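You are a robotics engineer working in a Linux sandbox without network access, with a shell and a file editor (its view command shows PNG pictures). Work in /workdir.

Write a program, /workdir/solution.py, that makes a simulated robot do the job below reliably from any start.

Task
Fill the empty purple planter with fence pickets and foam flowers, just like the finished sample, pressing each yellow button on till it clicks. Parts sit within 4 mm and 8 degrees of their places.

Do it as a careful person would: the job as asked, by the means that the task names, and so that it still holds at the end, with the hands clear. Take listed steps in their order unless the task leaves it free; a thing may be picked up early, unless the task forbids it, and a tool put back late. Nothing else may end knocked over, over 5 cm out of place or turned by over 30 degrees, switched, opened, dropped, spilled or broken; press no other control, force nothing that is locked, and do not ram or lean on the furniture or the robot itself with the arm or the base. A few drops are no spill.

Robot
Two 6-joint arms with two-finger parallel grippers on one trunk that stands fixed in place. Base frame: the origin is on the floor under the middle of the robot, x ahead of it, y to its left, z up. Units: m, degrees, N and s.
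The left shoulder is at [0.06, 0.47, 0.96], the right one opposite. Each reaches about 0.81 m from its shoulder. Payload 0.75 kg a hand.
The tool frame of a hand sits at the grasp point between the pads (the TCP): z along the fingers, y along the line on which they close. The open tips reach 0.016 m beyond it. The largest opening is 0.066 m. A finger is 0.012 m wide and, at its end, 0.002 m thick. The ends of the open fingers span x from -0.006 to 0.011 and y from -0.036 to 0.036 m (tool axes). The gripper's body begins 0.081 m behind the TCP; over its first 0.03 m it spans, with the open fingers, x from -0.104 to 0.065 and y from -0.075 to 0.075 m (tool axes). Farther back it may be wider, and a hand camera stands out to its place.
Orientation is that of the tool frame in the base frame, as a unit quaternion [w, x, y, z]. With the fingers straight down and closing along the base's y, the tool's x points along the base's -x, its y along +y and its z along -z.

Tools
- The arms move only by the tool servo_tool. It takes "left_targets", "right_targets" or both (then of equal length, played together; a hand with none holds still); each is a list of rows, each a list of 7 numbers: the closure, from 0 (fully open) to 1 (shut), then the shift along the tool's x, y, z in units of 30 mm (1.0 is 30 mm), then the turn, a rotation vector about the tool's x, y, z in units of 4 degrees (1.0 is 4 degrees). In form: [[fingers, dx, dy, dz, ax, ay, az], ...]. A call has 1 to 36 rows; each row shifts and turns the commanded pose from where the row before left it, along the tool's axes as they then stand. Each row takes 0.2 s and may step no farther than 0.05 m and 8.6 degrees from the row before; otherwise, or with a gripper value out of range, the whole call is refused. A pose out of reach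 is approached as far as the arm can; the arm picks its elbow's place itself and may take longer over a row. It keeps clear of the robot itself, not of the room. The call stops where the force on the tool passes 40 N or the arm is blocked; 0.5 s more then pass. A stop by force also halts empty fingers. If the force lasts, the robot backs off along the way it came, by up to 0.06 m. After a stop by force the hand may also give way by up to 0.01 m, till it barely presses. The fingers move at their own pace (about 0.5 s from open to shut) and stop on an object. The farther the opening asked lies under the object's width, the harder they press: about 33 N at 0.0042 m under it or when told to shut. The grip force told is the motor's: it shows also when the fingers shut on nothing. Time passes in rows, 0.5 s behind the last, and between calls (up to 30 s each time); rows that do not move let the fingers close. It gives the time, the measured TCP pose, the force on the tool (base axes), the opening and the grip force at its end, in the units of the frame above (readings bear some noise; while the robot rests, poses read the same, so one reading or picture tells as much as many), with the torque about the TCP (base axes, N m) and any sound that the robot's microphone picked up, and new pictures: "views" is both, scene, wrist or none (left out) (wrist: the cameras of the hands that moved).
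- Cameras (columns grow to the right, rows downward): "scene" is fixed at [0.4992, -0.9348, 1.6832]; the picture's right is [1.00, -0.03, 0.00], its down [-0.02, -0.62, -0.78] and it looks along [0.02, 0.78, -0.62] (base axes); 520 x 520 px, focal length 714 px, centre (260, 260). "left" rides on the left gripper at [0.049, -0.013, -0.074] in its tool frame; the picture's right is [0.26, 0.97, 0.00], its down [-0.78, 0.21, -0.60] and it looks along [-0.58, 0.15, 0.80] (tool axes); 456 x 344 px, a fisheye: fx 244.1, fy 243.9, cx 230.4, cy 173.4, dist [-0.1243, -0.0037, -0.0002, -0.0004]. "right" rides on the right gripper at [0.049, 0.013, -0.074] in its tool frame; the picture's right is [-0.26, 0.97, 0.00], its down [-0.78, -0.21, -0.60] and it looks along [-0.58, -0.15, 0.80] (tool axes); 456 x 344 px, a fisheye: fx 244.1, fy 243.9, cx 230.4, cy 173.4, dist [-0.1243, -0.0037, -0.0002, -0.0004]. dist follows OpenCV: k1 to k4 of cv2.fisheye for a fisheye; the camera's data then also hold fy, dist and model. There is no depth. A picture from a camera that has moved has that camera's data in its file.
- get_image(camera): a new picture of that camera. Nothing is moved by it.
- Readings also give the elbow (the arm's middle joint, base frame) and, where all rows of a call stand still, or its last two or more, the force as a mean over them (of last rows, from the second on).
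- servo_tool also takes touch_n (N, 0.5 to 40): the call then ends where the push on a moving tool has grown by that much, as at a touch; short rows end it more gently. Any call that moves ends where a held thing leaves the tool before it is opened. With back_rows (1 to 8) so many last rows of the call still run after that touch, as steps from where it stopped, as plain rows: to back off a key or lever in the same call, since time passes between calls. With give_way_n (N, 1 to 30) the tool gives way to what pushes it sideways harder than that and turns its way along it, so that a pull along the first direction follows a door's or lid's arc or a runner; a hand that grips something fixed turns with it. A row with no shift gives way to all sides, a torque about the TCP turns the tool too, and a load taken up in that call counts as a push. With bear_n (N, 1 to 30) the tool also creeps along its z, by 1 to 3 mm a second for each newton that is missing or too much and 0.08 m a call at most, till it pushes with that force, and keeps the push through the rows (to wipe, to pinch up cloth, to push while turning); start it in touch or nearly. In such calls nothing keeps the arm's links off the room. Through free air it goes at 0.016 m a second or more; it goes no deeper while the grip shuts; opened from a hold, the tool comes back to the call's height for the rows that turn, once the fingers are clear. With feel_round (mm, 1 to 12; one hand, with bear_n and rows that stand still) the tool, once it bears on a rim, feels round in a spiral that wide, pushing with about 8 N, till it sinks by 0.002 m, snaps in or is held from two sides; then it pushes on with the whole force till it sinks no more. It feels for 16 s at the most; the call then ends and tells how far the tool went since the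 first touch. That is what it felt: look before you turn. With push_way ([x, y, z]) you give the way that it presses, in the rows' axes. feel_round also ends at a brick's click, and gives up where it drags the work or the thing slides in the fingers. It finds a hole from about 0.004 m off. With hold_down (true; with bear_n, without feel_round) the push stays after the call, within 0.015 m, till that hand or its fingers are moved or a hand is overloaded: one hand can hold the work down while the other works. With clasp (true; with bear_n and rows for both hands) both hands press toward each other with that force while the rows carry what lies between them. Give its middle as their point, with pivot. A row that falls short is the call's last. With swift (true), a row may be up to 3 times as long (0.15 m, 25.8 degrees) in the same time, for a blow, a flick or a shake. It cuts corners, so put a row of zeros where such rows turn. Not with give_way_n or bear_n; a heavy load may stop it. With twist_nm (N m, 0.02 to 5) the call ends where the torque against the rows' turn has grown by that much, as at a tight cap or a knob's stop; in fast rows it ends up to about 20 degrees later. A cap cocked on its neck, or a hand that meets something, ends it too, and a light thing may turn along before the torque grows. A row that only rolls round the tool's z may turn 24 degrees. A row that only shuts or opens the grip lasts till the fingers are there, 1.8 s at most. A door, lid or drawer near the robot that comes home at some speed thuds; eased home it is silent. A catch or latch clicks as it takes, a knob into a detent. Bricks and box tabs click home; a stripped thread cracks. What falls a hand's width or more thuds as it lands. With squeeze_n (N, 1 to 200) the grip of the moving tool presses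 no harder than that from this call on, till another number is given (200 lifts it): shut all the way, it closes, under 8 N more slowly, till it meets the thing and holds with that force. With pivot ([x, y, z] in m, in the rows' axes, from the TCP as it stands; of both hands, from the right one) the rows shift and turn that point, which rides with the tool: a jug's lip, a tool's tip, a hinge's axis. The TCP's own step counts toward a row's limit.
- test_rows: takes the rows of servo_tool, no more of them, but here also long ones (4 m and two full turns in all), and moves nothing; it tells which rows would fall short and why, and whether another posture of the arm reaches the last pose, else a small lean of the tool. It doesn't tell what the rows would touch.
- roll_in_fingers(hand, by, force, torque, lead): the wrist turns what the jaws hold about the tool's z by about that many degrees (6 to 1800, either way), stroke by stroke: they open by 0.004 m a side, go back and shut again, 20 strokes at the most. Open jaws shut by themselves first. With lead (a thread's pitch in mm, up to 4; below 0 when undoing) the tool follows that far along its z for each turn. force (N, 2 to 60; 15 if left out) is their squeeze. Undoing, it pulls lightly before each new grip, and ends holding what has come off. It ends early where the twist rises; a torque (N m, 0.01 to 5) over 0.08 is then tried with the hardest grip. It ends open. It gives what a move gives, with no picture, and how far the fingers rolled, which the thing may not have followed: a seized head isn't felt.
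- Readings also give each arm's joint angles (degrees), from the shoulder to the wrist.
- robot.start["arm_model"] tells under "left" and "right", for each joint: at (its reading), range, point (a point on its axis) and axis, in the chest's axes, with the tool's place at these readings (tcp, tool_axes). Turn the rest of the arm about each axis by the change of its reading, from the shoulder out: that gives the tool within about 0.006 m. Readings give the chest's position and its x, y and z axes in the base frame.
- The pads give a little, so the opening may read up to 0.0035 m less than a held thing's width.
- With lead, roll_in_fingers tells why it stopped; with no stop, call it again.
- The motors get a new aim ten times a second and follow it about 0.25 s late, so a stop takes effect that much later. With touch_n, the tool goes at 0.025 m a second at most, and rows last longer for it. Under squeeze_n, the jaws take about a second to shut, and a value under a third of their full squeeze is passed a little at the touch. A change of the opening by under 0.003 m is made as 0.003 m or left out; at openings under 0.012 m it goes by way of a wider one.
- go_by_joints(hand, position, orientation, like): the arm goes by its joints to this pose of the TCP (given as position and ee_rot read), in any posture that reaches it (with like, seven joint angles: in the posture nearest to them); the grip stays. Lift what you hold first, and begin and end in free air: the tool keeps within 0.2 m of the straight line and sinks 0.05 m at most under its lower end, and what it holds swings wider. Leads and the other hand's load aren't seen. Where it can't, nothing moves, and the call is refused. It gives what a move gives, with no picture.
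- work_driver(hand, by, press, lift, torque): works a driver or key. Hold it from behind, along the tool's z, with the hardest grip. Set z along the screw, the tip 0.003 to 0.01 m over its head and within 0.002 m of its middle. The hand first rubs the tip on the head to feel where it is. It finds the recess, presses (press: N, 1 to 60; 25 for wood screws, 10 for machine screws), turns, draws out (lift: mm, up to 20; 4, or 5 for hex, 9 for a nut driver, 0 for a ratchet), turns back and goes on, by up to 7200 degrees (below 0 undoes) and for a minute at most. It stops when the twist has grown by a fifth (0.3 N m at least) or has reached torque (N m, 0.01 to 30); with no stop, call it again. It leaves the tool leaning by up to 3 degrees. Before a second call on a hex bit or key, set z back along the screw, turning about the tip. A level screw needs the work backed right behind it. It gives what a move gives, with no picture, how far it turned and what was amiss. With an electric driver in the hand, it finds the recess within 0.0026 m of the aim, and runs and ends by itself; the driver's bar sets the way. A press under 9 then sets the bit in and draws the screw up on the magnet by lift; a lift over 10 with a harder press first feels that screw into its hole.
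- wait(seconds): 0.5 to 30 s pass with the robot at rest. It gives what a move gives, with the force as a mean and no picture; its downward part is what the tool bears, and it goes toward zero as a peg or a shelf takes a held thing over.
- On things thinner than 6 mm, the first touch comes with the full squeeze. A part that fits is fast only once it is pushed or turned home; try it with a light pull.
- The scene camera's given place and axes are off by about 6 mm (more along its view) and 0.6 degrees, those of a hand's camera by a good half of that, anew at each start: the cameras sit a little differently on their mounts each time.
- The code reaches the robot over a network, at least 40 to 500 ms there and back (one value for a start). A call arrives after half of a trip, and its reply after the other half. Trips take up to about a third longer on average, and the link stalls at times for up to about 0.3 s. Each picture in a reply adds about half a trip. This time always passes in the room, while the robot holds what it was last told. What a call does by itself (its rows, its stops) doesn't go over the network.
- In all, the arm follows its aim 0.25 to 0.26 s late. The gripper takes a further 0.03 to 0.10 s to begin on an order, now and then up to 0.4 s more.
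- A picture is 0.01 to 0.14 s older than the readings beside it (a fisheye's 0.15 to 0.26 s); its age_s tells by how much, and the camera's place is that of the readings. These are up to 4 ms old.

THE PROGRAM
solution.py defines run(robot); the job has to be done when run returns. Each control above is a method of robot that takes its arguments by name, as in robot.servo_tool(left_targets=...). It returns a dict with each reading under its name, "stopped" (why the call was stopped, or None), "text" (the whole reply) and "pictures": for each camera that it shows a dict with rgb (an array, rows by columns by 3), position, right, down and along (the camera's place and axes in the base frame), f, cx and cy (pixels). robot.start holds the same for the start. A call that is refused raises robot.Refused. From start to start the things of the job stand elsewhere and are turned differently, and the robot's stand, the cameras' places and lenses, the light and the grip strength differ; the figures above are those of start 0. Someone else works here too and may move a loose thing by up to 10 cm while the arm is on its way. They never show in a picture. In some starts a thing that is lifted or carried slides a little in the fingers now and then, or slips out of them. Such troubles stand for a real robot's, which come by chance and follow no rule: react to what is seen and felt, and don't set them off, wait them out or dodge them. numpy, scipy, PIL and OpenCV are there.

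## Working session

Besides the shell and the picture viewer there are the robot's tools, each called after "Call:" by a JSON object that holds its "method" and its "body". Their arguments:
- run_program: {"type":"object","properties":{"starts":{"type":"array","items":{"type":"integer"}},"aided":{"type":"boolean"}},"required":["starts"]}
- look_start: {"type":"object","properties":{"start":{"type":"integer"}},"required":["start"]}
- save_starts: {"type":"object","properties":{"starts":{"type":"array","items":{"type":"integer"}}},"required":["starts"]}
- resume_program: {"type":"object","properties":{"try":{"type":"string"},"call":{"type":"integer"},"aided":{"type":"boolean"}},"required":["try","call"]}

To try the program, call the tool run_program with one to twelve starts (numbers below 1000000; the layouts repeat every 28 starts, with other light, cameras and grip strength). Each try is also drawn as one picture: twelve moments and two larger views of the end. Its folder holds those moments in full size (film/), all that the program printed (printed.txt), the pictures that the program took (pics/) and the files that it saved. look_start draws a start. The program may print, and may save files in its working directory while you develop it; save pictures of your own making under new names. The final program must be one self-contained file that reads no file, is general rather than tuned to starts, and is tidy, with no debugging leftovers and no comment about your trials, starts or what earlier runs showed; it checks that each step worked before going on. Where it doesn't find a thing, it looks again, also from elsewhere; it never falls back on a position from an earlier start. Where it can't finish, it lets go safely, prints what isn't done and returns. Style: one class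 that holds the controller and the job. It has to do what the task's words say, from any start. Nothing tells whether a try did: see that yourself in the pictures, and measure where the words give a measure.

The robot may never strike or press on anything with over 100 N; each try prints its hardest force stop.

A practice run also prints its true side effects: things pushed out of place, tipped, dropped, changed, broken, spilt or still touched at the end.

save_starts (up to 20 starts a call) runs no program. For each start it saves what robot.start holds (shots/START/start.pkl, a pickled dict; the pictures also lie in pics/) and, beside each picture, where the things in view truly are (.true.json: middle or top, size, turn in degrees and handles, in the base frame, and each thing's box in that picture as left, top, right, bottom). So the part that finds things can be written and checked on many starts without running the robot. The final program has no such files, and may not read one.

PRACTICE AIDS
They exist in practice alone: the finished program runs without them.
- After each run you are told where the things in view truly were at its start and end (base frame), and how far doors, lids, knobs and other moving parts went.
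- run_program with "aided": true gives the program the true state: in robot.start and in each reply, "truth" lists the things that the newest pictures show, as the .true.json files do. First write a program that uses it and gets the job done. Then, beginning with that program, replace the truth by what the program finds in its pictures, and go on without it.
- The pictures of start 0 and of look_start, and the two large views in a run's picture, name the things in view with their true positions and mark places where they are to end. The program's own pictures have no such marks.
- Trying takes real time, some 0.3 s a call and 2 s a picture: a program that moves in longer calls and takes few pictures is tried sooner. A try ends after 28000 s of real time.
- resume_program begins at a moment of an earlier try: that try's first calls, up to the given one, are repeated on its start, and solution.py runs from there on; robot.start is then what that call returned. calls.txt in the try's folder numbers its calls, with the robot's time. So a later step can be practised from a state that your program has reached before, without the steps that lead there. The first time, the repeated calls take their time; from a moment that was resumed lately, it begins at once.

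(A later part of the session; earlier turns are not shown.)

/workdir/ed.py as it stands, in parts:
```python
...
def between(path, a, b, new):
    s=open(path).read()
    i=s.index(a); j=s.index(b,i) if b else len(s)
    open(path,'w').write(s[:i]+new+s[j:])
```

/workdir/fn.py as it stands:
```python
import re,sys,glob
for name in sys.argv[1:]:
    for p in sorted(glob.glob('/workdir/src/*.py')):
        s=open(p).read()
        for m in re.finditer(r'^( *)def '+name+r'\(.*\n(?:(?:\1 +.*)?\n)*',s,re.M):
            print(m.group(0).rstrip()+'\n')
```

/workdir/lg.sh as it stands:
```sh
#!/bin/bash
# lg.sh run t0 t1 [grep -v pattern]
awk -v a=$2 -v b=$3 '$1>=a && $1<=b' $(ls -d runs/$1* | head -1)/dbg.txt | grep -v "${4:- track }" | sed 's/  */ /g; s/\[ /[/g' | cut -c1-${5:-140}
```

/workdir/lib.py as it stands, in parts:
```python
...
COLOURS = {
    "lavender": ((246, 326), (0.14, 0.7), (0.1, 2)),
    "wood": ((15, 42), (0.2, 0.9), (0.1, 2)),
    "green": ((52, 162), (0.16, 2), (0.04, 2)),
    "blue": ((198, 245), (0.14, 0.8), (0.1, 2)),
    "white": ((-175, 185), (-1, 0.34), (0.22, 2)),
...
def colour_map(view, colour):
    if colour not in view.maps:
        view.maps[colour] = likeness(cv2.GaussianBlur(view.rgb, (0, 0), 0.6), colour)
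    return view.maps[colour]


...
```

```bash
cd /workdir && cat src/40_plan.py src/99_run.py src/98_drop.py
```

```text
    # ------------------------------------------------------------ planning

    @staticmethod
    def station(rack, x):
        """The spot that a stick takes in a rack's hole or slot."""
        shape = RACKS[rack.kind]
        y, depth = (shape.hole_y, shape.hole_depth) if x in HOLE_X else (shape.slot_y, shape.slot_depth)
        return Record(carrier=rack, x=x, pose=frame(origin=(x, y, -depth)), sunk=depth)

    def goal(self, kind, x, stem=None, yaw=0.0, below=None):
        """The spot that a part takes in the finished planter, on top of the goal below it."""
        spot = self.station(self.racks["planter"], x)
        spot.kind, spot.below, spot.part, spot.tries = kind, below, None, 0
        if stem:
            height = PARTS[stem][0] - PIN + (PARTS[below.kind][0] if kind == "button" else 0)
            spot.pose, spot.sunk = spot.pose @ flat_pose(0, 0, height, yaw), 0
        return spot

    def spot_pose(self, spot):
        return self.carrier_pose(spot.carrier) @ spot.pose

    def relay_spots(self, kind):
        """Where a part could be set down for the other hand or for another grasp."""
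        row = SLOT_X if kind in PICKETS else HOLE_X if kind in STEMS else ()
        spots = [self.station(self.racks[name], x) for name in ("holder", "planter") for x in row]
        yaws = np.arange(8) * np.pi / 4 if kind in STICKS else [0]
        for x, y in self.free_patches(PARTS[kind][0] / 2 + 10 if kind in STICKS else 38):
            spots += [Record(carrier=None, x=None, pose=lying_pose(kind, x, y, yaw), sunk=0) for yaw in yaws]
        return spots

    def is_free(self, spot):
        return spot.carrier is None or not any(part.carrier is spot.carrier and part.x == spot.x for part in self.parts)

    def free_patches(self, radius):
        """Points on the table, among the things of the job, with nothing known within that radius."""
        points = grid(200, 400, 0, step=10) + (400, 50, TABLE)
        margins = np.array([cv2.pointPolygonTest(self.area, point, True) for point in points[:, :2].tolist()]) + 25
        for rack in self.racks.values():
            margins = np.minimum(margins, gaps_to_rack(points, rack.kind, self.pose_of(rack)))
        for part in self.parts:
            if part.carrier is None and part.pose is not None:
                balls = bulk_of(part.kind, part.pose)
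                margins = np.minimum(margins, np.min(np.linalg.norm(points[:, None] - balls[:, :3], axis=2) - balls[:, 3], 1))
        patches = []
        for index in np.argsort(abs(points[:, 1]) + 0.5 * abs(points[:, 0] - 320) - np.minimum(margins, radius + 30)):
            if margins[index] > radius and all(np.linalg.norm(points[index, :2] - other) > 60 for other in patches):
                patches.append(points[index, :2])
        return patches[:5]

    def obstacles(self):
        """All parts where they are and all goals as if filled; each is a list of balls."""
        things = [part for part in self.parts if part.pose is not None and part.carrier not in HANDS]
        things += [goal for goal in self.goals if goal.part is None]
        return Record(things=things, balls=[bulk_of(thing.kind, self.spot_pose(thing)) for thing in things])

    def rate_spot(self, kind, spot, obstacles, grasps, placing, spare_reach=3):
        """What each hand, grasp and spin of the part cost at a spot, and their gaps to the obstacles."""
        pose = self.spot_pose(spot)
        tools = pose @ spins_of(kind)[None] @ np.array([option.pose for option in grasps])[:, None]
        cost = []
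        for hand in HANDS:
            outward = unit((pose[:3, 3] - SHOULDERS[hand]) * (1, 1, 0))
            upright, leaning = (np.maximum(*[posture_cost(joints_for(hand, shifted(tools, reach * outward + lift * UP)))
                                             for lift in (0, (spot.sunk or PIN) + 8)])
                                for reach in (spare_reach, spare_reach - 10))
            cost.append(np.minimum(upright, leaning + 14))
        cost = np.array(cost)
        if placing and spot.sunk:  # the hand's camera has to see the stick's foot
            feet = np.array([invert(option.pose)[:3, 3] for option in grasps])
            cost[:, feet[:, 0] - 49 > 0.06 * (feet[:, 2] + 74)] = np.inf
        which = np.nonzero(np.isfinite(cost).any(0))
        tools, openings = tools[which], np.array([option.opening for option in grasps])[which[0]]
        points = np.array([apply(tool, hand_points(opening)) for tool, opening in zip(tools, openings)])
        points = points.reshape(len(tools), len(hand_points(0)), 3)
        fixed = np.where(points[:, :4, 2].min(1) < TABLE - 2.5, -np.inf, points[:, 8:, 2].min(1) - TABLE)
        for rack in self.racks.values():
            fixed = np.minimum(fixed, gaps_to_rack(points, rack.kind, self.pose_of(rack)).min(1))
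        # The far side of the desk is cluttered and the robot's own frame is on the near side.
        ahead = np.where(points[..., 2] < SAFE_HEIGHT, points[..., 0], pose[0, 3])
        beyond = np.maximum(ahead.max(1) - max(490, pose[0, 3] + 25), 0) + 2 * np.maximum(215 - ahead.min(1), 0)
        cost[:, which[0], which[1]] += 2 * (beyond / 25) ** 2
        gaps = np.full((len(tools), len(obstacles.things)), np.inf)
        for column, (thing, balls) in enumerate(zip(obstacles.things, obstacles.balls)):
            same_flower = spot.x is not None and self.rack_of(thing) is self.rack_of(spot) and thing.x == spot.x
            near = np.linalg.norm(balls[:, :2] - pose[:2, 3], axis=1).min() < 260
            if near and len(tools) and thing is not spot and not same_flower:
                distances = gaps_to_hand(apply(invert(tools), balls[:, :3]), openings[:, None])
                gaps[:, column] = np.min(distances - balls[:, 3], 1)
        return Record(cost=cost + np.array([option.cost for option in grasps])[:, None], which=which, gaps=gaps, fixed=fixed)

    @staticmethod
    def spot_costs(rating, present, least_gap=-1.5):
        """The costs by hand, grasp and spin while those obstacles are present."""
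        cost = rating.cost.copy()
        gaps = np.minimum(rating.gaps[:, present].min(1, initial=np.inf), rating.fixed)
        cost[:, rating.which[0], rating.which[1]] += np.where(gaps < least_gap, np.inf, crowding(gaps))
        return cost

    def route(self, part, goal, present, search):
        """The cheapest way to a goal, by way of relay spots if need be: its cost and its first move."""
        def costs(spot, placing):
            key = (id(spot), part.kind, placing and bool(spot.sunk))
            if key not in search.ratings:
                search.ratings[key] = self.rate_spot(part.kind, spot, search.obstacles, grasps_of(part.kind), placing)
            return self.spot_costs(search.ratings[key], present)

        def taken(spot):
            return spot.x is not None and any(thing.carrier is spot.carrier and thing.x == spot.x and thing.kind in STICKS
                                              for thing, here in zip(search.obstacles.things, present) if here)

        if part.kind in STICKS and taken(goal):
            return np.inf, None
        spots = [part, goal]
        for extra in ("stations", "table"):
            picks = np.array([costs(spot, False) for spot in spots])
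            for side, option in part.failures:
                picks[:, side, option] += 3
            places = np.array([costs(spot, True) for spot in spots[1:]])
            moves = picks.min(3)[:, None] + places.min(3)[None]
            risks = [10 if spot.sunk or part.kind not in STICKS else 22 for spot in spots[1:]]
            legs = moves.min((2, 3)) + risks
            onward = np.r_[0, np.full(len(spots) - 2, np.inf)]
            for _ in range(3):
                onward = np.minimum(onward, (legs[1:] + onward).min(1))
            first = np.argmin(legs[0] + onward)
            total = legs[0, first] + onward[first]
            if total < 24 + 26 * (len(spots) > 2) or len(spots) > 2 and extra == "table":
                break
            if part.kind not in search.relays:
                search.relays[part.kind] = self.relay_spots(part.kind)
            spots = spots[:2] + [spot for spot in search.relays[part.kind] if not taken(spot)]
        side, option = np.unravel_index(np.argmin(moves[0, first]), moves.shape[2:])
        turn = np.argmin(picks[0, side, option])
        return total, Record(part=part, goal=goal, spot=spots[1 + first], hand=HANDS[side], grasp=grasps_of(part.kind)[option],
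                             spin=spins_of(part.kind)[turn], choice=(side, option), cost=total)

    def plan(self):
        """Orders the open goals so that the hands have room, pickets first if possible; a list of moves."""
        obstacles = self.obstacles()
        search = Record(obstacles=obstacles, ratings={}, relays={})
        column = {id(thing): index for index, thing in enumerate(obstacles.things)}
        spare = [part for part in self.spare_parts() if id(part) in column]
        goals = [goal for goal in self.goals if goal.part is None and goal.tries < 8]
        beam = [(0.0, np.array([not hasattr(thing, "below") for thing in obstacles.things]), [])]
        while True:
            longer = {}
            for cost, present, moves in beam:
                ready = [goal for goal in goals if not present[column[id(goal)]]
                         and (goal.below is None or goal.below.part or present[column[id(goal.below)]])]
                fence_open = any(goal.kind in PICKETS for goal in ready)
                for goal, part in product(ready, spare):
                    if part.kind != goal.kind or not present[column[id(part)]]:
                        continue
                    after = present.copy()
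                    after[column[id(part)]] = False
                    step, move = self.route(part, goal, after, search)
                    after[column[id(goal)]] = True
                    total = cost + step + 4 * (fence_open and goal.kind not in PICKETS)
                    if total < longer.get(after.tobytes(), (np.inf,))[0]:
                        longer[after.tobytes()] = (total, after, moves + [move])
            if not longer:
                return min(beam, key=lambda entry: entry[0])[2]
            # Keep the cheapest way to each set of filled goals.
            filled = [column[id(goal)] for goal in goals]
            best = {entry[1][filled].tobytes(): entry for entry in sorted(longer.values(), key=lambda entry: -entry[0])}
            beam = list(best.values())

    def spare_parts(self):
        return [part for part in self.parts if not part.sample and not any(goal.part is part for goal in self.goals)]

    # ------------------------------------------------------------ the job

    def carry_out(self, move):
        """Makes one move, and notes a setback against its goal and its grasp."""
        try:
            self.pick(move)
            self.place(move.hand, move.spot)
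        except Setback as setback:
            self.say("SETBACK", setback.args[0])  #DBG
            move.goal.tries += 1
            if setback.args[1:] != (False,):
                move.part.failures.append(move.choice)

    def review(self):
        """Looks the planter over; whether all that was put into it is still there."""
        planter = self.racks["planter"]
        middle = self.pose_of(planter)[:3, 3]
        hand = HANDS[int(middle[1] < 0)]
        views = [self.look_at(hand, middle, turn, planter) for turn in (30, -30)]
        for goal in self.goals:
            if goal.part and (goal.kind in PICKETS or goal.kind in BLOSSOMS):
                if not any([self.locate(view, goal.part) for view in views]) and not self.is_there(hand, goal.part):
                    if goal.kind in PICKETS:
                        self.lose(goal.part)
                        return False
                    print("The %s can't be seen in its place." % goal.kind)
                self.say("REVIEW", goal.kind, goal.x, apply(invert(self.spot_pose(goal)) @ self.pose_of(goal.part), PARTS[goal.kind][0] / 2 * UP) - PARTS[goal.kind][0] / 2 * UP)  #DBG
        return True

    def work(self):
        self.survey()
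        setbacks = 0
        for _ in range(70):
            try:
                for hand in HANDS:
                    if self.arms[hand].held:
                        self.stow(hand)
                for part in self.spare_parts():
                    while part.pose is None and part.searches < 4:
                        self.search(part)
                moves = self.plan()
                self.say("PLAN", *["%s%s%+d:%s%d/%d%s=%.0f" % (m.part.kind[0], m.part.kind.split()[-1][:2], m.goal.x, m.hand[0].upper(), np.arccos(-m.grasp.pose[2, 2]) / DEG + .5, m.grasp.width, "" if m.spot is m.goal else ">" + (m.spot.carrier.name[0] + "%+d" % m.spot.x if m.spot.carrier else "T"), m.cost) for m in moves])  #DBG
                if moves:
                    self.carry_out(moves[0])
                elif self.review():
                    return
            except Exception as trouble:
                traceback.print_exc()  #DBG
                print("Setback: %s." % trouble)
                setbacks += 1
                if setbacks == 8:
                    return

    def finish(self):
        """Lets go of whatever is still held, takes the hands clear and tells what isn't done."""
        for hand in sorted(HANDS, key=lambda hand: self.arms[hand].parked):
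            steps = [lambda: self.set_free(hand)] * bool(self.arms[hand].held) + [lambda: self.travel(hand, PARKING[hand])]
            for step in steps:
                try:
                    step()
                except (Setback, self.robot.Refused) as trouble:
                    print("The %s hand may not be clear: %s." % (hand, trouble.args[0]))
        if not self.goals:
            print("Not done: nothing was put into the planter.")
        for goal in self.goals:
            if goal.part is None:
                print("Not done: the %s at %+d mm along the planter." % (goal.kind, goal.x))


def run(robot):
    job = PlanterJob(robot)
    try:
        job.work()
    except Exception as trouble:
        traceback.print_exc()  #DBG
        print("The job was broken off: %s." % trouble)
    job.finish()
    job.say("cpu", time.process_time())  #DBG
    pickle.dump(job.log, open("log.pkl", "wb"))  #DBG
    pickle.dump(dict(robot.start), open("start.pkl", "wb"))  #DBG
    def dropper(self, hand):  #DBG
        arm = self.arms[hand]  #DBG
        if not hasattr(self, "rng"):  #DBG
            self.rng = np.random.default_rng(int(abs(self.robot.start["left_position"][0] * 1e4 + self.robot.start["right_force"][1] * 1e5)))  #DBG
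            self.drops, self.carries, self.carried = {1 + int(self.rng.integers(3)), 5 + int(self.rng.integers(4)), 11 + int(self.rng.integers(6))}, 0, None  #DBG
        if arm.held is not None and arm.grasp is not None and self.carried is None:  #DBG
            self.carried, self.carries, self.calls = arm.held, self.carries + 1, 2 + int(self.rng.integers(4))  #DBG
        if all(a.held is None for a in self.arms.values()):  #DBG
            self.carried = None  #DBG
        elif arm.held is not None and self.carries in self.drops:  #DBG
            self.calls -= 1  #DBG
            if self.calls < 0:  #DBG
                self.drops.discard(self.carries)  #DBG
                self.say("NOTE DROP", arm.held.kind, self.pose_of(arm.held)[:3, 3])  #DBG
                self.robot.servo_tool(**{hand + "_targets": [[max(arm.closure * 0, 1 - (arm.opening + 9) / 66)] + [0] * 6] * 3 + [[1] + [0] * 6] * 4}, views="none")  #DBG
                self.absorb_readings(self.robot.wait(seconds=1))  #DBG
                raise self.lose(arm.held)  #DBG
```

```bash
cd /workdir && cat src/20_motion.py && cat c2.py c1.py dr.py replay.py dev.py t6.py
```

```text
    # ------------------------------------------------------------ motion

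    def send(self, hand, commands=(), still=0, **options):
        """Plays commanded poses as rows, then rows at rest. Returns the reply."""
        arm, rows, before = self.arms[hand], [], self.arms[hand].joints
        if hasattr(self, "dropper"):  #DBG
            self.dropper(hand)  #DBG
        for pose in commands:
            pose = tool_pose(hand, np.clip(joints_for(hand, pose), *JOINT_ENDS))
            step = twist_between(np.eye(4), invert(arm.command) @ pose)
            count = int(max(np.linalg.norm(step[:3]) / 48, np.linalg.norm(step[3:]) / (8.3 * DEG))) + 1
            for share in np.arange(count) / count:
                shift = spin(step[3:] * share).T @ step[:3] / count
                rows.append([arm.closure, *shift / 30, *step[3:] / count / (4 * DEG)])
            arm.command = pose
        rows = np.array(rows + [[arm.closure] + [0] * 6] * still, float).tolist()
        for first in range(0, len(rows), 36):
            reply = self.robot.servo_tool(**{hand + "_targets": rows[first:first + 36]}, views="none", **options)
            self.absorb_readings(reply)
            self.clicks += "snap" in reply["text"] or "click" in reply["text"]
            self.log.append(dict(reply, hand=hand, command=arm.command, sense=arm.sense.copy(), options=options, state=self.state.copy()))  #DBG
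            notes = [line for line in reply["text"].split("\n") if not line.startswith(("left_", "right_", "chest", "t:", "stops so", "left joints", "right joints"))]  #DBG
            if notes:  #DBG
                self.say("   >>", *notes)  #DBG
            if "commanded pose is now the measured" in reply["text"]:
                arm.command, arm.sense, arm.adrift = self.read_pose(reply, hand), np.zeros(6), False
            elif reply["stopped"] or "out of reach" in reply["text"]:  # where the command has ended isn't told
                arm.command, arm.sense, arm.adrift = self.resting_command(hand), np.zeros(6), True
                reply = dict(reply, stopped=reply["stopped"] or "out of reach")
            if reply["stopped"]:
                if arm.held and "left the tool" in reply["stopped"]:
                    raise self.lose(arm.held)
                break
        # A joint that has moved trails its command by its friction, which tells the middle of its dead band.
        lead, moves = self.lead(hand), arm.joints - before
        trust = 0.75 * np.clip(abs(moves) / (0.13 * DEG) - 0.5, 0, 1) * (not reply["stopped"])
        arm.middle = arm.middle + trust * (lead - np.sign(moves) * FRICTION_LAG - arm.middle)
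        arm.middle = np.clip(arm.middle, lead - FRICTION_LAG, lead + FRICTION_LAG)
        return reply

    def lead(self, hand):
        """How far the command is ahead of the joints, beyond what their load takes."""
        arm = self.arms[hand]
        return joints_for(hand, arm.command) - arm.joints - gravity_lead(hand, arm.joints)

    def resting_command(self, hand):
        """The command under which the arm stays where it is and presses on nothing."""
        arm = self.arms[hand]
        return tool_pose(hand, arm.joints + gravity_lead(hand, arm.joints) + arm.bias)

    def anchor(self, hand):
        """Makes the commanded pose a known one again; the hand has to be in free air."""
        arm = self.arms[hand]
        pose = self.resting_command(hand)
        try:
            reply = self.robot.go_by_joints(hand=hand, position=(pose[:3, 3] / 1000).tolist(),
                                            orientation=np.roll(Rotation.from_matrix(pose[:3, :3]).as_quat(), 1).tolist(),
                                            like=np.insert(arm.joints * JOINT_SIGNS[hand] / DEG, 2, 0).tolist())
        except self.robot.Refused as refusal:
            self.say("NOTE anchor refused", refusal)  #DBG
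            return
        self.say("NOTE anchored", reply["text"][:0], twist_between(pose, self.read_pose(reply, hand)) * np.r_[1, 1, 1, [1 / DEG] * 3])  #DBG
        self.absorb_readings(reply)
        arm.command, arm.adrift = pose, bool(reply["stopped"])
        arm.bias = arm.middle = arm.sense = np.zeros(6)

    def follow(self, hand, path, learn=True, **options):
        """Moves through true joint angles, leading each joint by what its friction holds it back."""
        arm, errors = self.arms[hand], self.joint_errors(hand)
        reached, moved, commands = self.true_joints(hand), np.zeros(6, bool), []
        aim = joints_for(hand, arm.command)
        for joints in path:
            going = abs(joints - reached) > 0.04 * DEG
            arm.sense = np.where(going, np.sign(joints - reached), arm.sense)
            reached, moved = np.where(going, joints, reached), moved | going
            aim = np.where(going, joints - errors + gravity_lead(hand, joints) + arm.bias + arm.sense * FRICTION_LAG, aim)
            commands.append(tool_pose(hand, aim))
        reply = self.send(hand, commands, **options)
        if learn and not reply["stopped"]:
            bias = np.clip(self.lead(hand) - arm.sense * FRICTION_LAG, -2 * DEG, 2 * DEG)
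            arm.bias = np.where(moved, arm.bias + 0.35 * (bias - arm.bias), arm.bias)
        return reply

    def straight(self, hand, start, end, step=25.0):
        """Joint angles along a straight move of the tool."""
        twist = twist_between(start, end)
        count = int(max(np.linalg.norm(twist[:3]) / step, np.linalg.norm(twist[3:]) / (6 * DEG))) + 1
        return joints_for(hand, np.array([nudged(start, twist * (row + 1) / count) for row in range(count)]))

    def reachable(self, hand, pose):
        """A tool pose, leant if need be about the foot of what the hand holds."""
        held = self.arms[hand].held
        return within_reach(hand, pose, (pose @ held.pose if held else pose)[:3, 3])

    def glide(self, hand, goal, step=25.0, **options):
        return self.follow(hand, self.straight(hand, self.tool(hand), self.reachable(hand, goal), step), **options)

    def arc(self, hand, point):
        """How a point of the tool moves for each millimetre that the shoulder alone lifts it.

        Along this way the arm moves most truly, as the other joints can rest."""
        way = arm_jacobian(hand, self.true_joints(hand), apply(self.tool(hand), point))[:3, 1]
        return way / way[2]

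    def metric(self, hand, point, slack):
        """Weighs a miss, with less weight along the shoulder's arc."""
        way = unit(self.arc(hand, point))
        return np.eye(3) - (1 - slack) * np.outer(way, way)

    def inch(self, hand, point, target, slack=1.0, **options):
        """One small shift of the command that is meant to bring a point of the tool to a target.

        A joint follows its command only once that leads it by more than its friction."""
        arm, joints, here = self.arms[hand], self.true_joints(hand), apply(self.tool(hand), point)
        lead = self.lead(hand) - arm.middle
        ahead, behind = np.maximum(FRICTION_SAMPLES - lead, 0), np.minimum(-FRICTION_SAMPLES - lead, 0)
        aim, metric, best = joints_for(hand, arm.command), self.metric(hand, point, slack), target - here
        effects = metric @ arm_jacobian(hand, joints, here)[:3]
        for span in (14, 3.5, 0.9, 0.25):
            shifts = best + grid(5, 5, 5, step=1) * span / 5
            steps = joints_for(hand, shifted(arm.command, shifts)) - aim
            turns = steps[:, None] - np.clip(steps[:, None], behind, ahead)
            misses = metric @ (here - target) + turns.mean(1) @ effects.T
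            costs = np.sum(misses ** 2, 1) + 0.6 * turns.var(1) @ np.sum(effects ** 2, 0) + 0.001 * np.sum(shifts ** 2, 1)
            index = np.argmin(costs + 30 * np.maximum(21 - (aim + steps)[:, 2] / DEG, 0))  # the elbow stays bent
            best = shifts[index]
        arm.sense = np.clip((lead + steps[index]) / FRICTION_LAG, -1, 1)
        return self.send(hand, [shifted(arm.command, best)], **options)

    def settle(self, hand, point, target, tolerance, tries, slack=0.3):
        """Inches on till a point of the tool is near its target or bears on something; returns how far off it is."""
        misses = []
        while True:
            off = apply(self.tool(hand), point) - target
            misses.append(np.linalg.norm(self.metric(hand, point, slack) @ off))
            if len(misses) > 1 and off[2] > 0 and self.arms[hand].force[2] > 18:
                self.say("NOTE bears", off, self.arms[hand].force)  #DBG
                self.relax(hand)
                return misses[-1]
            if misses[-1] < tolerance or misses[-1] > min(misses) + 7 or len(misses) > tries:
                return misses[-1]
            self.require(self.inch(hand, point, target, slack))

    @staticmethod
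    def swing(hand, start, end):
        """Joint angles along a move in which all joints turn evenly."""
        poses = tool_pose(hand, np.linspace(start, end, 9))
        twists = np.array([twist_between(*pair) for pair in zip(poses, poses[1:])])
        shift, turn = np.linalg.norm(twists.reshape(-1, 2, 3), axis=2).sum(0)
        return np.linspace(start, end, int(max(shift / 32, turn / (6.5 * DEG), abs(end - start).max() / (9 * DEG))) + 2)[1:]

    def lowest_point(self, hand, tool):
        """The lowest point of the hand and of what it holds, with the tool at that pose."""
        arm = self.arms[hand]
        points = hand_points(arm.opening)
        if arm.held:
            points = np.vstack([points, apply(arm.held.pose, np.vstack(pieces_of(arm.held.kind)))])
        points = apply(tool, points)
        return points[np.argmin(points[:, 2])]

    def ascent(self, hand, pose):
        """Tool poses from this one straight up to the safe height, leaning where the reach ends."""
        poses, rise = [self.reachable(hand, pose)], 0.0
        while (missing := SAFE_HEIGHT - self.lowest_point(hand, poses[-1])[2]) > 1 and rise < 300:
            rise += min(missing, 12 + rise / 2, 28)
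            poses.append(self.reachable(hand, shifted(pose, rise * UP)))
        return poses

    def travel(self, hand, goal):
        """Goes up to the safe height, across, and down to a tool pose."""
        arm, other = self.arms[hand], HANDS[hand == "left"]
        if not self.arms[other].parked and goal is not PARKING[hand]:
            self.travel(other, PARKING[other])
        arm.parked = False
        for _ in range(3):
            if arm.adrift:
                self.follow(hand, joints_for(hand, np.array(self.ascent(hand, self.tool(hand)))), learn=False, still=2)
                self.anchor(hand)
            up, down = (joints_for(hand, np.array(self.ascent(hand, pose))) for pose in (self.tool(hand), goal))
            across = [joints_for(hand, self.ascent(hand, tool_pose(hand, joints))[-1])
                      for joints in self.swing(hand, up[-1], down[-1])]
            if not self.follow(hand, [*up[1:], up[-1], *across, *down[::-1]], still=2)["stopped"]:
                arm.adrift |= np.linalg.norm(self.tool(hand)[:3, 3] - tool_pose(hand, down[0])[:3, 3]) > 28
                if not arm.adrift:
                    arm.parked = goal is PARKING[hand]
                    return
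                self.say("NOTE adrift", (self.true_joints(hand) - down[0]) / DEG)  #DBG
            self.check_hold(hand)
        raise Setback("the %s arm doesn't get there" % hand)

    def approach(self, hand, goal):
        """Goes to a tool pose, directly if that is nearly above or below the tool."""
        twist = twist_between(self.tool(hand), goal)
        if np.linalg.norm(twist[:2]) > 14 or np.linalg.norm(twist[3:]) > 12 * DEG:
            self.travel(hand, goal)
        else:
            self.require(self.glide(hand, goal, step=6, still=1))

    @staticmethod
    def require(reply):
        if reply["stopped"]:
            raise Setback("the arm was stopped: %s" % reply["stopped"])

    def relax(self, hand):
        """Takes the push off the tool without lifting it."""
        self.send(hand, [self.resting_command(hand)], still=1)
        self.arms[hand].sense = np.zeros(6)

    def grip(self, hand, opening, **options):
        self.arms[hand].closure = float(np.clip(1 - opening / FULL_OPENING, 0, 1))
        return self.send(hand, still=4, **options)
from dev import *
rows=pickle.load(open('c1.pkl','rb'))
for kind in [*BLOSSOMS,'button']:
    G={}
    for r,c,k,rgb in rows:
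        if k==kind: G.setdefault((r,c),[]).append(rgb)
    res=[]
    for key,a in G.items():
        if len(a)<3: continue
        a=np.array(a);h=cv2.cvtColor(a[None].astype(np.float32)/255,cv2.COLOR_RGB2HSV)[0];h[:,0]=(h[:,0]+180)%360-180
        res.append((np.percentile(likeness(a,colour_of(kind)),30),key,np.median(h,0),np.percentile(h[:,1],15)))
    H=np.array([r[2] for r in res]);print(kind,len(res),'min',H.min(0),'max',H.max(0))
    for l,key,h,s in sorted(res,key=lambda r:r[0])[:4]: print('   %.2f'%l,key,h,'%.2f'%s)
from dev import *
from an27 import view_of
from multiprocessing import Pool
def one(run):
    L=pickle.load(open(run+'/log.pkl','rb'));rows=[]
    for o in L[:900]:
        if 'view_pose' not in o or o['camera']=='scene' or not o.get('parts'): continue
        v=None
        for kind,pose,s in o['parts']:
            if (kind in BLOSSOMS or kind=='button') and pose is not None and pose[2,3]<764 and np.linalg.norm(pose[:3,3]-o['view_pose'][:3,3])<400:
                if not any(np.hypot(*(np.array(t['centre'][:2])*1e3-pose[:2,3]))<16 and kind.split()[-1] in t['name'] for t in o['truth']): continue
                v=v or view_of(o)
                pts=apply(pose,ring(11,8,count=8) if kind in BLOSSOMS else ring(2,10,count=4));px=project(v,pts)
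                if not in_picture(v,px,25).all() or hidden(v,pts,v.fingers).any(): continue
                c=sample(v.rgb,px)
                if c.std(0).max()>14 or c.max()<70: continue
                rows.append((run[5:],v.camera,kind,np.median(c,0)))
    return rows
if __name__=='__main__':
    runs=[r for r in sorted(glob.glob('runs/02[1-9]*')+glob.glob('runs/03*')) if os.path.exists(r+'/log.pkl')]
    with Pool(2) as p: rows=sum(p.map(one,runs,1),[])
    pickle.dump(rows,open('c1.pkl','wb'))
"""where dropped things landed, and what happened next"""
import sys,glob,pickle,numpy as np,re
for run in sorted(sum([glob.glob('runs/%s*'%a) for a in sys.argv[1:]],[])):
    L=pickle.load(open(run+'/log.pkl','rb'));lines=open(run+'/dbg.txt').read().split('\n')
    for n,l in enumerate(lines):
        if ('DROP' in l or 'left the tool' in l) and 'LOST' in lines[n+1]:
            t=float(l.split()[0]);kind=lines[n+1].split('LOST ')[-1];key={'picket':kind.split()[0]+' fence','stem':kind.split()[0]+' flower stem','blossom':'blossom','button':'button'}[kind.split()[-1]]
            before={(tuple(x['centre'][:2])) for o in L if o['t']<t-12 for x in o.get('truth',[]) if key in x['name']}
            seen={}
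            for o in L:
                if t+2<o['t']<t+32:
                    for x in o.get('truth',[]):
                        if key in x['name'] and min([np.hypot(x['centre'][0]-b[0],x['centre'][1]-b[1]) for b in before]+[1])>.003: seen.setdefault(tuple(np.round(np.array(x['centre'])*1e3).astype(int).tolist()),(x.get('tilt'),x.get('foot_top_z','')))
            print(run[5:],int(t),kind,re.findall(r'\[.*\]',l),'->',list(seen.items())[:2])
from zoom import *
class Fake:
    class Refused(Exception): pass
    def __init__(s,run):
        d=sorted(glob.glob('runs/%s*'%run))[0];s.L=pickle.load(open(d+'/log.pkl','rb'));s.start=pickle.load(open(d+'/start.pkl','rb'));s.n=0
    def next(s,pic):
        o=s.L[s.n];s.n+=1;assert ('view_pose' in o)==pic,(s.n,pic);return o
    def servo_tool(s,**k): return s.next(False)
    def get_image(s,**k): return s.next(True)
import glob,pickle,json,sys,os,time
import numpy as np,cv2,util
np.set_printoptions(precision=2,suppress=True,linewidth=200)
def source(extra=()):
    return ''.join(open(f).read() for f in sorted(glob.glob('/workdir/src/[0-9]*.py'))+list(extra))
open('/workdir/lib.py','w').write(source())
from lib import *
PlanterJob.say=lambda self,*w:print(*[np.round(x,2) if isinstance(x,(np.ndarray,float)) else x for x in w])
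def draw(view,items,scale=2,gamma=.75,crop=None):
    """items: (kind,pose,sunk) or fit"""
    im=cv2.resize((255*(view.rgb[...,::-1]/255.)**gamma).astype(np.uint8),None,fx=scale,fy=scale,interpolation=cv2.INTER_CUBIC)
    def dot(p,c):
        x,y=np.round((p+.5)*scale-.5).astype(int)
        if 0<=x<im.shape[1] and 0<=y<im.shape[0]: cv2.circle(im,(int(x),int(y)),1 if scale>2 else 0,c,-1) if scale!=2 else cv2.rectangle(im,(int(x),int(y)),(int(x)+1,int(y)+1),c,-1)
    for it in items:
        if isinstance(it,tuple):
            for p in project(view,edge_points(view,*it)[0]): dot(p,(0,255,255))
        elif hasattr(it,'dbg'):
            t,seen,m,e=it.dbg
            for p,s,k in zip(t,seen,m): dot(p,(0,255,0) if k else (0,0,255) if s else (255,0,255))
    if crop is not None:
        x0,y0,x1,y1=[int(max(0,c)*scale) for c in crop];im=im[y0:y1,x0:x1]
    return im
def job_at(start): return PlanterJob(Record(start=start))
from replay import *
from multiprocessing import Pool
def one(r):
    out=[]
    PlanterJob.say=lambda s,*w: out.append(' '.join(map(str,w))) if w[0]=='discover' and w[1]=='holder' or w[:2]==('sticks','holder') else None
    j=PlanterJob(Fake(r))
    try: j.survey()
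    except BaseException as e: out.append('EXC '+repr(e)[:50])
    return r[4:]+' '+' | '.join(o[:150] if o[0]=='d' else o[:13] for o in out)
if __name__=='__main__':
    rs=[os.path.basename(r) for a in sys.argv[1:] for r in sorted(glob.glob('runs/%s*'%a)) if os.path.exists(r+'/log.pkl')]
    with Pool(2) as p:
        for o in p.imap(one,rs): print(o)
```

```bash
cd /workdir && cp -r src src_030 && python3 c2.py && cat > /tmp/e.py <<'EOF'
from ed import *
between(H,'def likeness(rgb, colour):','def colour_map(view, colour):','''def membership(rgb, colour):
    hsv = cv2.cvtColor(rgb.reshape(-1, 1, 3).astype(np.float32) / 255, cv2.COLOR_RGB2HSV).reshape(rgb.shape)
    hues, saturations, values = COLOURS[colour]
    middle = np.mean(hues)
    hue = (hsv[..., 0] - middle + 180) % 360 - 180 + middle
    score = 1
    for value, (low, high), soft in ((hue, hues, 8), (hsv[..., 1], saturations, 0.08), (hsv[..., 2], values, 0.08)):
        if high - low < 360:
            score = score * np.clip(0.5 + np.minimum(value - low, high - value) / soft, 0, 1)
    return score.astype(np.float32)


def likeness(rgb, colour):
    """How well colours (0 to 255) belong to a class, from 0 to 1."""
    score = membership(rgb, colour)
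    if colour in ("red", "orange", "pink"):  # in bright light their red is cut off
        lost = rgb * (0.25, 0, 0) * np.clip((rgb[..., :1] - 225) / 25, 0, 1)
        return np.maximum(score, membership(rgb + lost, colour))
    return score * (1 - membership(rgb, "lavender")) if colour == "white" else score


''')
EOF
cat ed.py; PYTHONPATH=. python3 /tmp/e.py; python3 fn.py likeness colour_map; python3 c2.py
```

```text
red blossom 27 min [-134.1     0.33    0.27] max [-2.97  0.84  1.  ]
   0.00 ('029_start214', 'right') [-134.1     0.33    0.27] 0.33
   0.30 ('028_start197', 'right') [-4.83  0.8   0.75] 0.39
   0.30 ('030_start218', 'left') [-7.03  0.61  1.  ] 0.61
   1.00 ('021_start21', 'left') [-2.97  0.8   0.91] 0.78
orange blossom 38 min [25.54  0.57  0.63] max [36.46  0.86  1.  ]
   0.29 ('030_start218', 'left') [36.46  0.57  1.  ] 0.53
   0.87 ('029_start209', 'right') [30.49  0.66  0.97] 0.63
   0.90 ('029_start214', 'right') [27.92  0.82  0.99] 0.56
   1.00 ('021_start12', 'left') [28.23  0.7   0.93] 0.64
pink blossom 39 min [-51.48   0.28   0.73] max [-15.11   0.61   1.  ]
   0.00 ('029_start214', 'left') [-15.82   0.56   0.79] 0.27
   0.00 ('030_start218', 'left') [-51.48   0.28   1.  ] 0.22
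   0.75 ('021_start21', 'left') [-15.11   0.58   0.9 ] 0.50
   1.00 ('021_start12', 'right') [-29.68   0.5    0.88] 0.50
button 54 min [-30.45   0.04   0.55] max [56.96  0.82  1.  ]
   0.00 ('028_start198', 'right') [17.42  0.54  0.8 ] 0.20
   0.00 ('029_start209', 'right') [8.03 0.46 0.77] 0.20
   0.00 ('029_start213', 'right') [8.53 0.45 0.55] 0.20
   0.00 ('029_start214', 'right') [15.46  0.29  0.56] 0.29
H,C,M,E,P,S,R=['src/'+n for n in ('00_head.py','10_class.py','20_motion.py','30_see.py','40_plan.py','50_skills.py','99_run.py')]
def sub(path, old, new, count=1):
    s=open(path).read()
    assert s.count(old)>=1, (path, old)
    s=s.replace(old,new) if count==0 else s.replace(old,new,count)
    open(path,'w').write(s)
def between(path, a, b, new):
    s=open(path).read()
    i=s.index(a); j=s.index(b,i) if b else len(s)
    open(path,'w').write(s[:i]+new+s[j:])
def likeness(rgb, colour):
    """How well colours (0 to 255) belong to a class, from 0 to 1."""
    score = membership(rgb, colour)
    if colour in ("red", "orange", "pink"):  # in bright light their red is cut off
        lost = rgb * (0.25, 0, 0) * np.clip((rgb[..., :1] - 225) / 25, 0, 1)
        return np.maximum(score, membership(rgb + lost, colour))
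    return score * (1 - membership(rgb, "lavender")) if colour == "white" else score

def colour_map(view, colour):
    if colour not in view.maps:
        view.maps[colour] = likeness(cv2.GaussianBlur(view.rgb, (0, 0), 0.6), colour)
    return view.maps[colour]

red blossom 27 min [-134.1     0.33    0.27] max [-2.97  0.84  1.  ]
   0.00 ('029_start214', 'right') [-134.1     0.33    0.27] 0.33
   0.30 ('028_start197', 'right') [-4.83  0.8   0.75] 0.39
   1.00 ('021_start21', 'left') [-2.97  0.8   0.91] 0.78
   1.00 ('021_start4', 'right') [-5.59  0.79  0.83] 0.79
orange blossom 38 min [25.54  0.57  0.63] max [36.46  0.86  1.  ]
   0.90 ('029_start214', 'right') [27.92  0.82  0.99] 0.56
   1.00 ('021_start12', 'left') [28.23  0.7   0.93] 0.64
   1.00 ('021_start12', 'right') [28.08  0.74  0.95] 0.74
   1.00 ('021_start21', 'left') [27.62  0.65  0.94] 0.63
pink blossom 39 min [-51.48   0.28   0.73] max [-15.11   0.61   1.  ]
   0.00 ('029_start214', 'left') [-15.82   0.56   0.79] 0.27
   0.75 ('021_start21', 'left') [-15.11   0.58   0.9 ] 0.50
   1.00 ('021_start12', 'right') [-29.68   0.5    0.88] 0.50
   1.00 ('021_start12', 'left') [-31.37   0.46   0.98] 0.40
button 54 min [-30.45   0.04   0.55] max [56.96  0.82  1.  ]
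   0.00 ('028_start198', 'right') [17.42  0.54  0.8 ] 0.20
   0.00 ('029_start209', 'right') [8.03 0.46 0.77] 0.20
   0.00 ('029_start213', 'right') [8.53 0.45 0.55] 0.20
   0.00 ('029_start214', 'right') [15.46  0.29  0.56] 0.29
```

```bash
cd /workdir && python3 dr.py 030 2>&1 | cut -c1-230; cat an27.py | head -30; grep -n "search\|LOST" runs/030_start206/dbg.txt | cut -c1-110 | head -30
```

```text
030_start206 238 short picket ['[428.66  87.03 814.87]'] -> [((471, 24, 762), (90, [0.76, 0.764]))]
030_start206 450 tall picket ['[453.6  172.43 813.28]'] -> [((476, 167, 849), (21, [0.79, 0.908]))]
030_start206 608 pink blossom [] -> [((344, -108, 764), (0, [0.76, 0.768]))]
030_start206 654 pink blossom [] -> []
030_start206 754 button ['[464.82  89.08 888.21]'] -> [((474, 89, 867), (3, [0.861, 0.874]))]
030_start218 235 tall picket ['[ 459.4  -188.19  812.6 ]'] -> [((451, -192, 828), (9, [0.766, 0.89]))]
030_start218 453 short picket ['[456.6  154.68 819.55]'] -> [((467, 162, 846), (1, [0.796, 0.896])), ((467, 163, 846), (0, [0.796, 0.896]))]
030_start220 216 short picket ['[472.24 -46.55 804.98]'] -> [((478, -47, 816), (0, [0.766, 0.866]))]
030_start220 638 medium stem ['[439.17 298.68 919.93]'] -> [((444, 299, 807), (0, [0.76, 0.855]))]
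030_start220 1127 orange blossom ['[465.85 133.25 896.38]'] -> [((472, 130, 881), (4, [0.875, 0.887]))]
030_start221 177 short picket ['[409.06 -73.5  808.29]'] -> [((360, -78, 784), (90, [0.782, 0.786]))]
030_start221 541 tall stem ['[341.05 107.27 919.63]'] -> [((321, 55, 766), (88, [0.753, 0.78]))]
030_start221 959 button ['[461.6  166.22 877.26]'] -> [((466, 167, 867), (0, [0.861, 0.873]))]
030_start222 164 short picket ['[441.85 -61.08 915.7 ]'] -> [((379, -62, 767), (90, [0.76, 0.774]))]
030_start222 1140 red blossom ['[466.68 -50.84 849.81]'] -> [((469, -47, 834), (0, [0.83, 0.838]))]
030_start223 183 tall picket ['[440.05  71.4  815.07]'] -> [((514, 65, 788), (100, [0.775, 0.801]))]
030_start223 510 medium stem ['[409.36 103.76 825.84]'] -> [((408, 160, 787), (124, [0.752, 0.821]))]
030_start223 928 button ['[401.53  -4.5  854.05]'] -> [((405, -6, 845), (0, [0.839, 0.851]))]
"""slide estimate by top end at every 'contact' picture"""
from dev import *
import re
def view_of(o):
    cam=o['camera'];p=o['pictures'][cam]
    v=Record(camera=cam,rgb=p['rgb'].astype(np.float32),maps={},pose=o['view_pose'],focal=np.array([p['f'],p.get('fy',p['f'])]),centre=np.array([p['cx'],p['cy']]),dist=p['dist'] if p.get('model')=='fisheye' else None)
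    q=np.delete(o[cam+'_joint angles'],2)*DEG*JOINT_SIGNS[cam]
    st=o['state'];v.tool=tool_pose(cam,q+st[PlanterJob.OFFSETS[cam]]+st[PlanterJob.PLAY[cam]])
    v.opening=o[cam+'_opening']*1e3
    v.fingers=silhouettes(v,[apply(v.tool,pc) for pc in finger_pieces(v.opening)])
    return v
def events(run):
    L=pickle.load(open(run+'/log.pkl','rb'));lines=open(run+'/dbg.txt').read().split('\n')
    plan='';fz=[]
    for n,l in enumerate(lines):
        w=l.split()
        if len(w)<3: continue
        if w[1]=='PLAN': plan=w[2]
        if w[1]=='attempt': fz=[]
        if w[1]=='probe': fz.append(float(l.split('[')[-1].strip(']').split()[-1]))
        if w[1]=='still':
            k=int(lines[n-1].split()[2]) if 'locate' in lines[n-1] else None
            deep=[];m=n+2
            while 'probe' in lines[m]:
                deep.append(float(lines[m].split('[')[-1].strip(']').split()[-1]));m+=1
            yield L,k,plan,w[0],w[2:],list(fz),deep,' '.join(lines[n-1].split()[3:5])
if __name__=='__main__':
  for run in sorted(sum([glob.glob('runs/%s*'%a) for a in sys.argv[1:]],[])):
    if not os.path.exists(run+'/log.pkl'): continue
    out=[]
205:242 LOST short picket
221:253 search short picket [418.17  25.94 760.94] 84.1 64.02
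225:253 search short picket [490.77  21.07 761.55] 19.2 92.81
229:253 search short picket [418.17  25.95 760.97] 60.5 64.01
233:253 search short picket [428.46  85.84 772.  ] 0 3.47
237:253 search short picket [465.88 215.55 772.  ] 0 131.93
241:253 search short picket [503.4  -81.31 766.  ] 0 186.56
245:253 search short picket [428.46  85.84 772.  ] 0 3.47
249:253 search short picket [440.93 129.07 772.  ] 0 41.95
253:253 search short picket [453.41 172.31 772.  ] 0 86.94
257:253 search short picket [465.88 215.55 772.  ] 0 131.93
265:265 LOST red blossom
282:277 search red blossom [425.58 246.73 759.92] 68.0 97.42
286:277 search red blossom [496.8  193.59 830.  ] 0 185.97
468:454 LOST tall picket
491:464 search tall picket [441.19 129.1  772.  ] 0 44.46
495:464 search tall picket [449.15 173.92 772.37] 43.2 2.63
499:464 search tall picket [516.93 -37.81 766.  ] 0 220.22
503:464 search tall picket [502.89 -80.57 766.  ] 0 258.18
507:464 search tall picket [428.77  85.85 772.  ] 0 89.43
511:464 search tall picket [441.19 129.1  772.  ] 0 44.46
515:464 search tall picket [449.15 173.92 772.37] 43.2 2.63
519:464 search tall picket [466.02 215.61 772.  ] 0 45.65
633:608 LOST pink blossom
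648:627 search pink blossom [ 341.67 -107.89  760.56] 93.5 0.74
652:627 search pink blossom [467.52  88.58 852.  ] 0 232.91
662:654 LOST pink blossom
677:674 search pink blossom [ 341.63 -108.04  760.87] 85.5 0.89
681:674 search pink blossom [467.6   88.65 852.  ] 0 232.77
755:758 LOST button
```

```bash
cd /workdir && ./lg.sh 030_start206 253 266 "track\|locate" 170 | grep -v search; echo; ./lg.sh 030_start206 590 730 "track\|probe\|table" 150 | cut -c1-170 | head -50
```

```text
253 table short picket 466.0 24.0 0.99302226
253 table short picket 422.0 24.0 0.417385
253 table short picket 510.0 22.0 0.4007879
253 PLAN rbl+55:L0/42=10 bbu+55:L0/17=10 tst+0:L42/8=17 tpi+22:L36/20=14 spi-67:R48/20>h-67=31 pbl-55:L25/42=12 tpi-22:R18/20>h-22=30 bbu-55:L10/17=10 obl+0:L0/42=10 bbu+
265 LOST red blossom
265 SETBACK the red blossom is not where it should be

590 locate 429 short picket *0.94/52/0.0 0.94/52/0.0 [0.69 -0.34 -0.45 -0.98 -1.58 -0.3 ]
590 PLAN pbl-55:L25/42=12 bbu-55:L10/17=10 obl+0:L10/42=13 tpi-22:R18/20>h-22=32 bbu+0:L10/17=10
596 locate 432 pink blossom *0.92/52/0.0 0.92/52/0.0 [-0.04 1.51 0.29 -0.05 0.07 -1.19]
599 locate 434 pink blossom *0.89/110/0.0 0.89/110/0.0 [0.22 0.37 -0.35 0.02 0.07 0.11]
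602 locate 437 pink blossom *0.87/119/0.0 0.87/119/0.0 [0.27 -0.11 -0.14 -0.18 -0.04 -0.16]
603 at grasp 0.77
606 opening 35.6
608 >> stopped in row 5 (left hand): the held thing left the tool; the commanded pose is now the measured one
608 LOST pink blossom
608 SETBACK the pink blossom is not where it should be
627 locate 448 pink blossom *1.00/46/0.0 1.00/46/0.0 [0.37 0.73 0.26 0.04 -0.01 0.01]
627 locate 448 pink blossom *1.00/45/0.0 1.00/45/0.0 [-0.71 0.07 0.21 0.03 -0.04 -0.21]
627 locate 448 pink blossom *0.98/44/0.0 0.98/44/0.0 [0.01 -0.68 0.09 0.08 -0.05 0.04]
627 search pink blossom [341.67 -107.89 760.56] 93.5 0.74
627 locate 448 pink blossom 0.00/0/0.0 0.00/0/0.0 [0. 0. 0. 0. 0. 0.]
627 locate 448 pink blossom 0.00/0/0.0 0.00/0/0.0 [0. 0. 0. 0. 0. 0.]
627 locate 448 pink blossom 0.08/25/0.0 0.08/25/0.0 [0.09 -0.65 -0.46 -0.1 -0.81 7.3 ]
627 search pink blossom [467.52 88.58 852. ] 0 232.91
627 PLAN pbl-55:L31/42=13 bbu-55:L10/17=10 obl+0:L10/42=13 tpi-22:R18/20>h-22=32 bbu+0:L10/17=10
640 locate 452 pink blossom *1.00/49/0.0 1.00/49/0.0 [-0.03 1.17 -0.03 -0.06 0.03 0.21]
644 locate 454 pink blossom *0.88/109/0.0 0.88/109/0.0 [0.33 0.18 -0.45 -0.14 0.24 -0.42]
647 locate 458 pink blossom *0.90/116/0.0 0.90/116/0.0 [0.76 -0.21 -0.04 -0.21 -0.25 -0.08]
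650 at grasp 0.52
652 opening 35.6
654 >> stopped in row 4 (left hand): the held thing left the tool; the commanded pose is now the measured one
654 LOST pink blossom
654 SETBACK the pink blossom is not where it should be
674 locate 470 pink blossom *1.00/46/0.0 1.00/46/0.0 [0.52 0.45 0.09 0.01 -0. -0.94]
674 locate 470 pink blossom *0.82/45/0.0 0.82/45/0.0 [-1.21 -0.09 0.54 0.05 -0.14 -0.12]
674 locate 470 pink blossom *0.98/44/0.0 0.98/44/0.0 [0.32 -0.4 0.24 0.02 -0.08 0.01]
674 search pink blossom [341.63 -108.04 760.87] 85.5 0.89
674 locate 470 pink blossom 0.00/0/0.0 0.00/0/0.0 [0. 0. 0. 0. 0. 0.]
674 locate 470 pink blossom 0.00/0/0.0 0.00/0/0.0 [0. 0. 0. 0. 0. 0.]
674 locate 470 pink blossom 0.00/25/0.0 0.00/25/0.0 [0. 0. 0. 0. 0. 0.]
674 search pink blossom [467.6 88.65 852. ] 0 232.77
674 PLAN pbl-55:L18/42=13 bbu-55:L10/17=10 obl+0:L10/42=13 bbu+0:L10/17=10 tpi-22:R18/20>h-22=32
687 locate 474 pink blossom *0.98/53/0.0 0.98/53/0.0 [0.03 1.52 0.24 -0.21 0.1 -0.28]
691 locate 476 pink blossom *0.87/111/0.0 0.87/111/0.0 [0.25 -0.25 -0.91 0.17 0.49 -0.05]
696 locate 482 pink blossom *0.85/123/0.0 0.85/123/0.0 [0.13 0.04 -0.7 -0.14 -0.2 -0.12]
699 at grasp 0.64
702 opening 36.6
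704 locate 489 pink blossom held *0.78/96/0.0 0.77/97/0.0 0.77/97/0.0 [0.07 -0.62 1.12 -1.93 -0.58 -1.69]
704 spin 3 1.64
708 locate 491 pink blossom held *0.62/97/0.0 0.64/96/0.0 0.51/100/0.0 [0.08 -0.03 0.05 0.06 0.3 -0.04]
708 spin 3 1.63
708 spin 3 1.63
710 locate 493 pink blossom held *0.53/96/0.0 0.58/96/0.0 0.47/105/0.0 [0.02 -0.02 0. 0.01 0.11 -0.05]
710 locate 493 medium stem *0.73/30/0.0 0.73/30/0.0 [0.04 0.19 0.11 0.41 -0.25 0.19]
713 locate 495 pink blossom held *0.56/96/0.0 0.60/98/0.0 0.46/106/0.0 [-0.01 -0. -0.01 -0.01 0.01 -0.01]
716 locate 499 pink blossom held *0.56/96/0.0 0.57/98/0.0 0.44/106/0.0 [-0.02 0. -0.01 -0.03 -0.04 -0.01]
```

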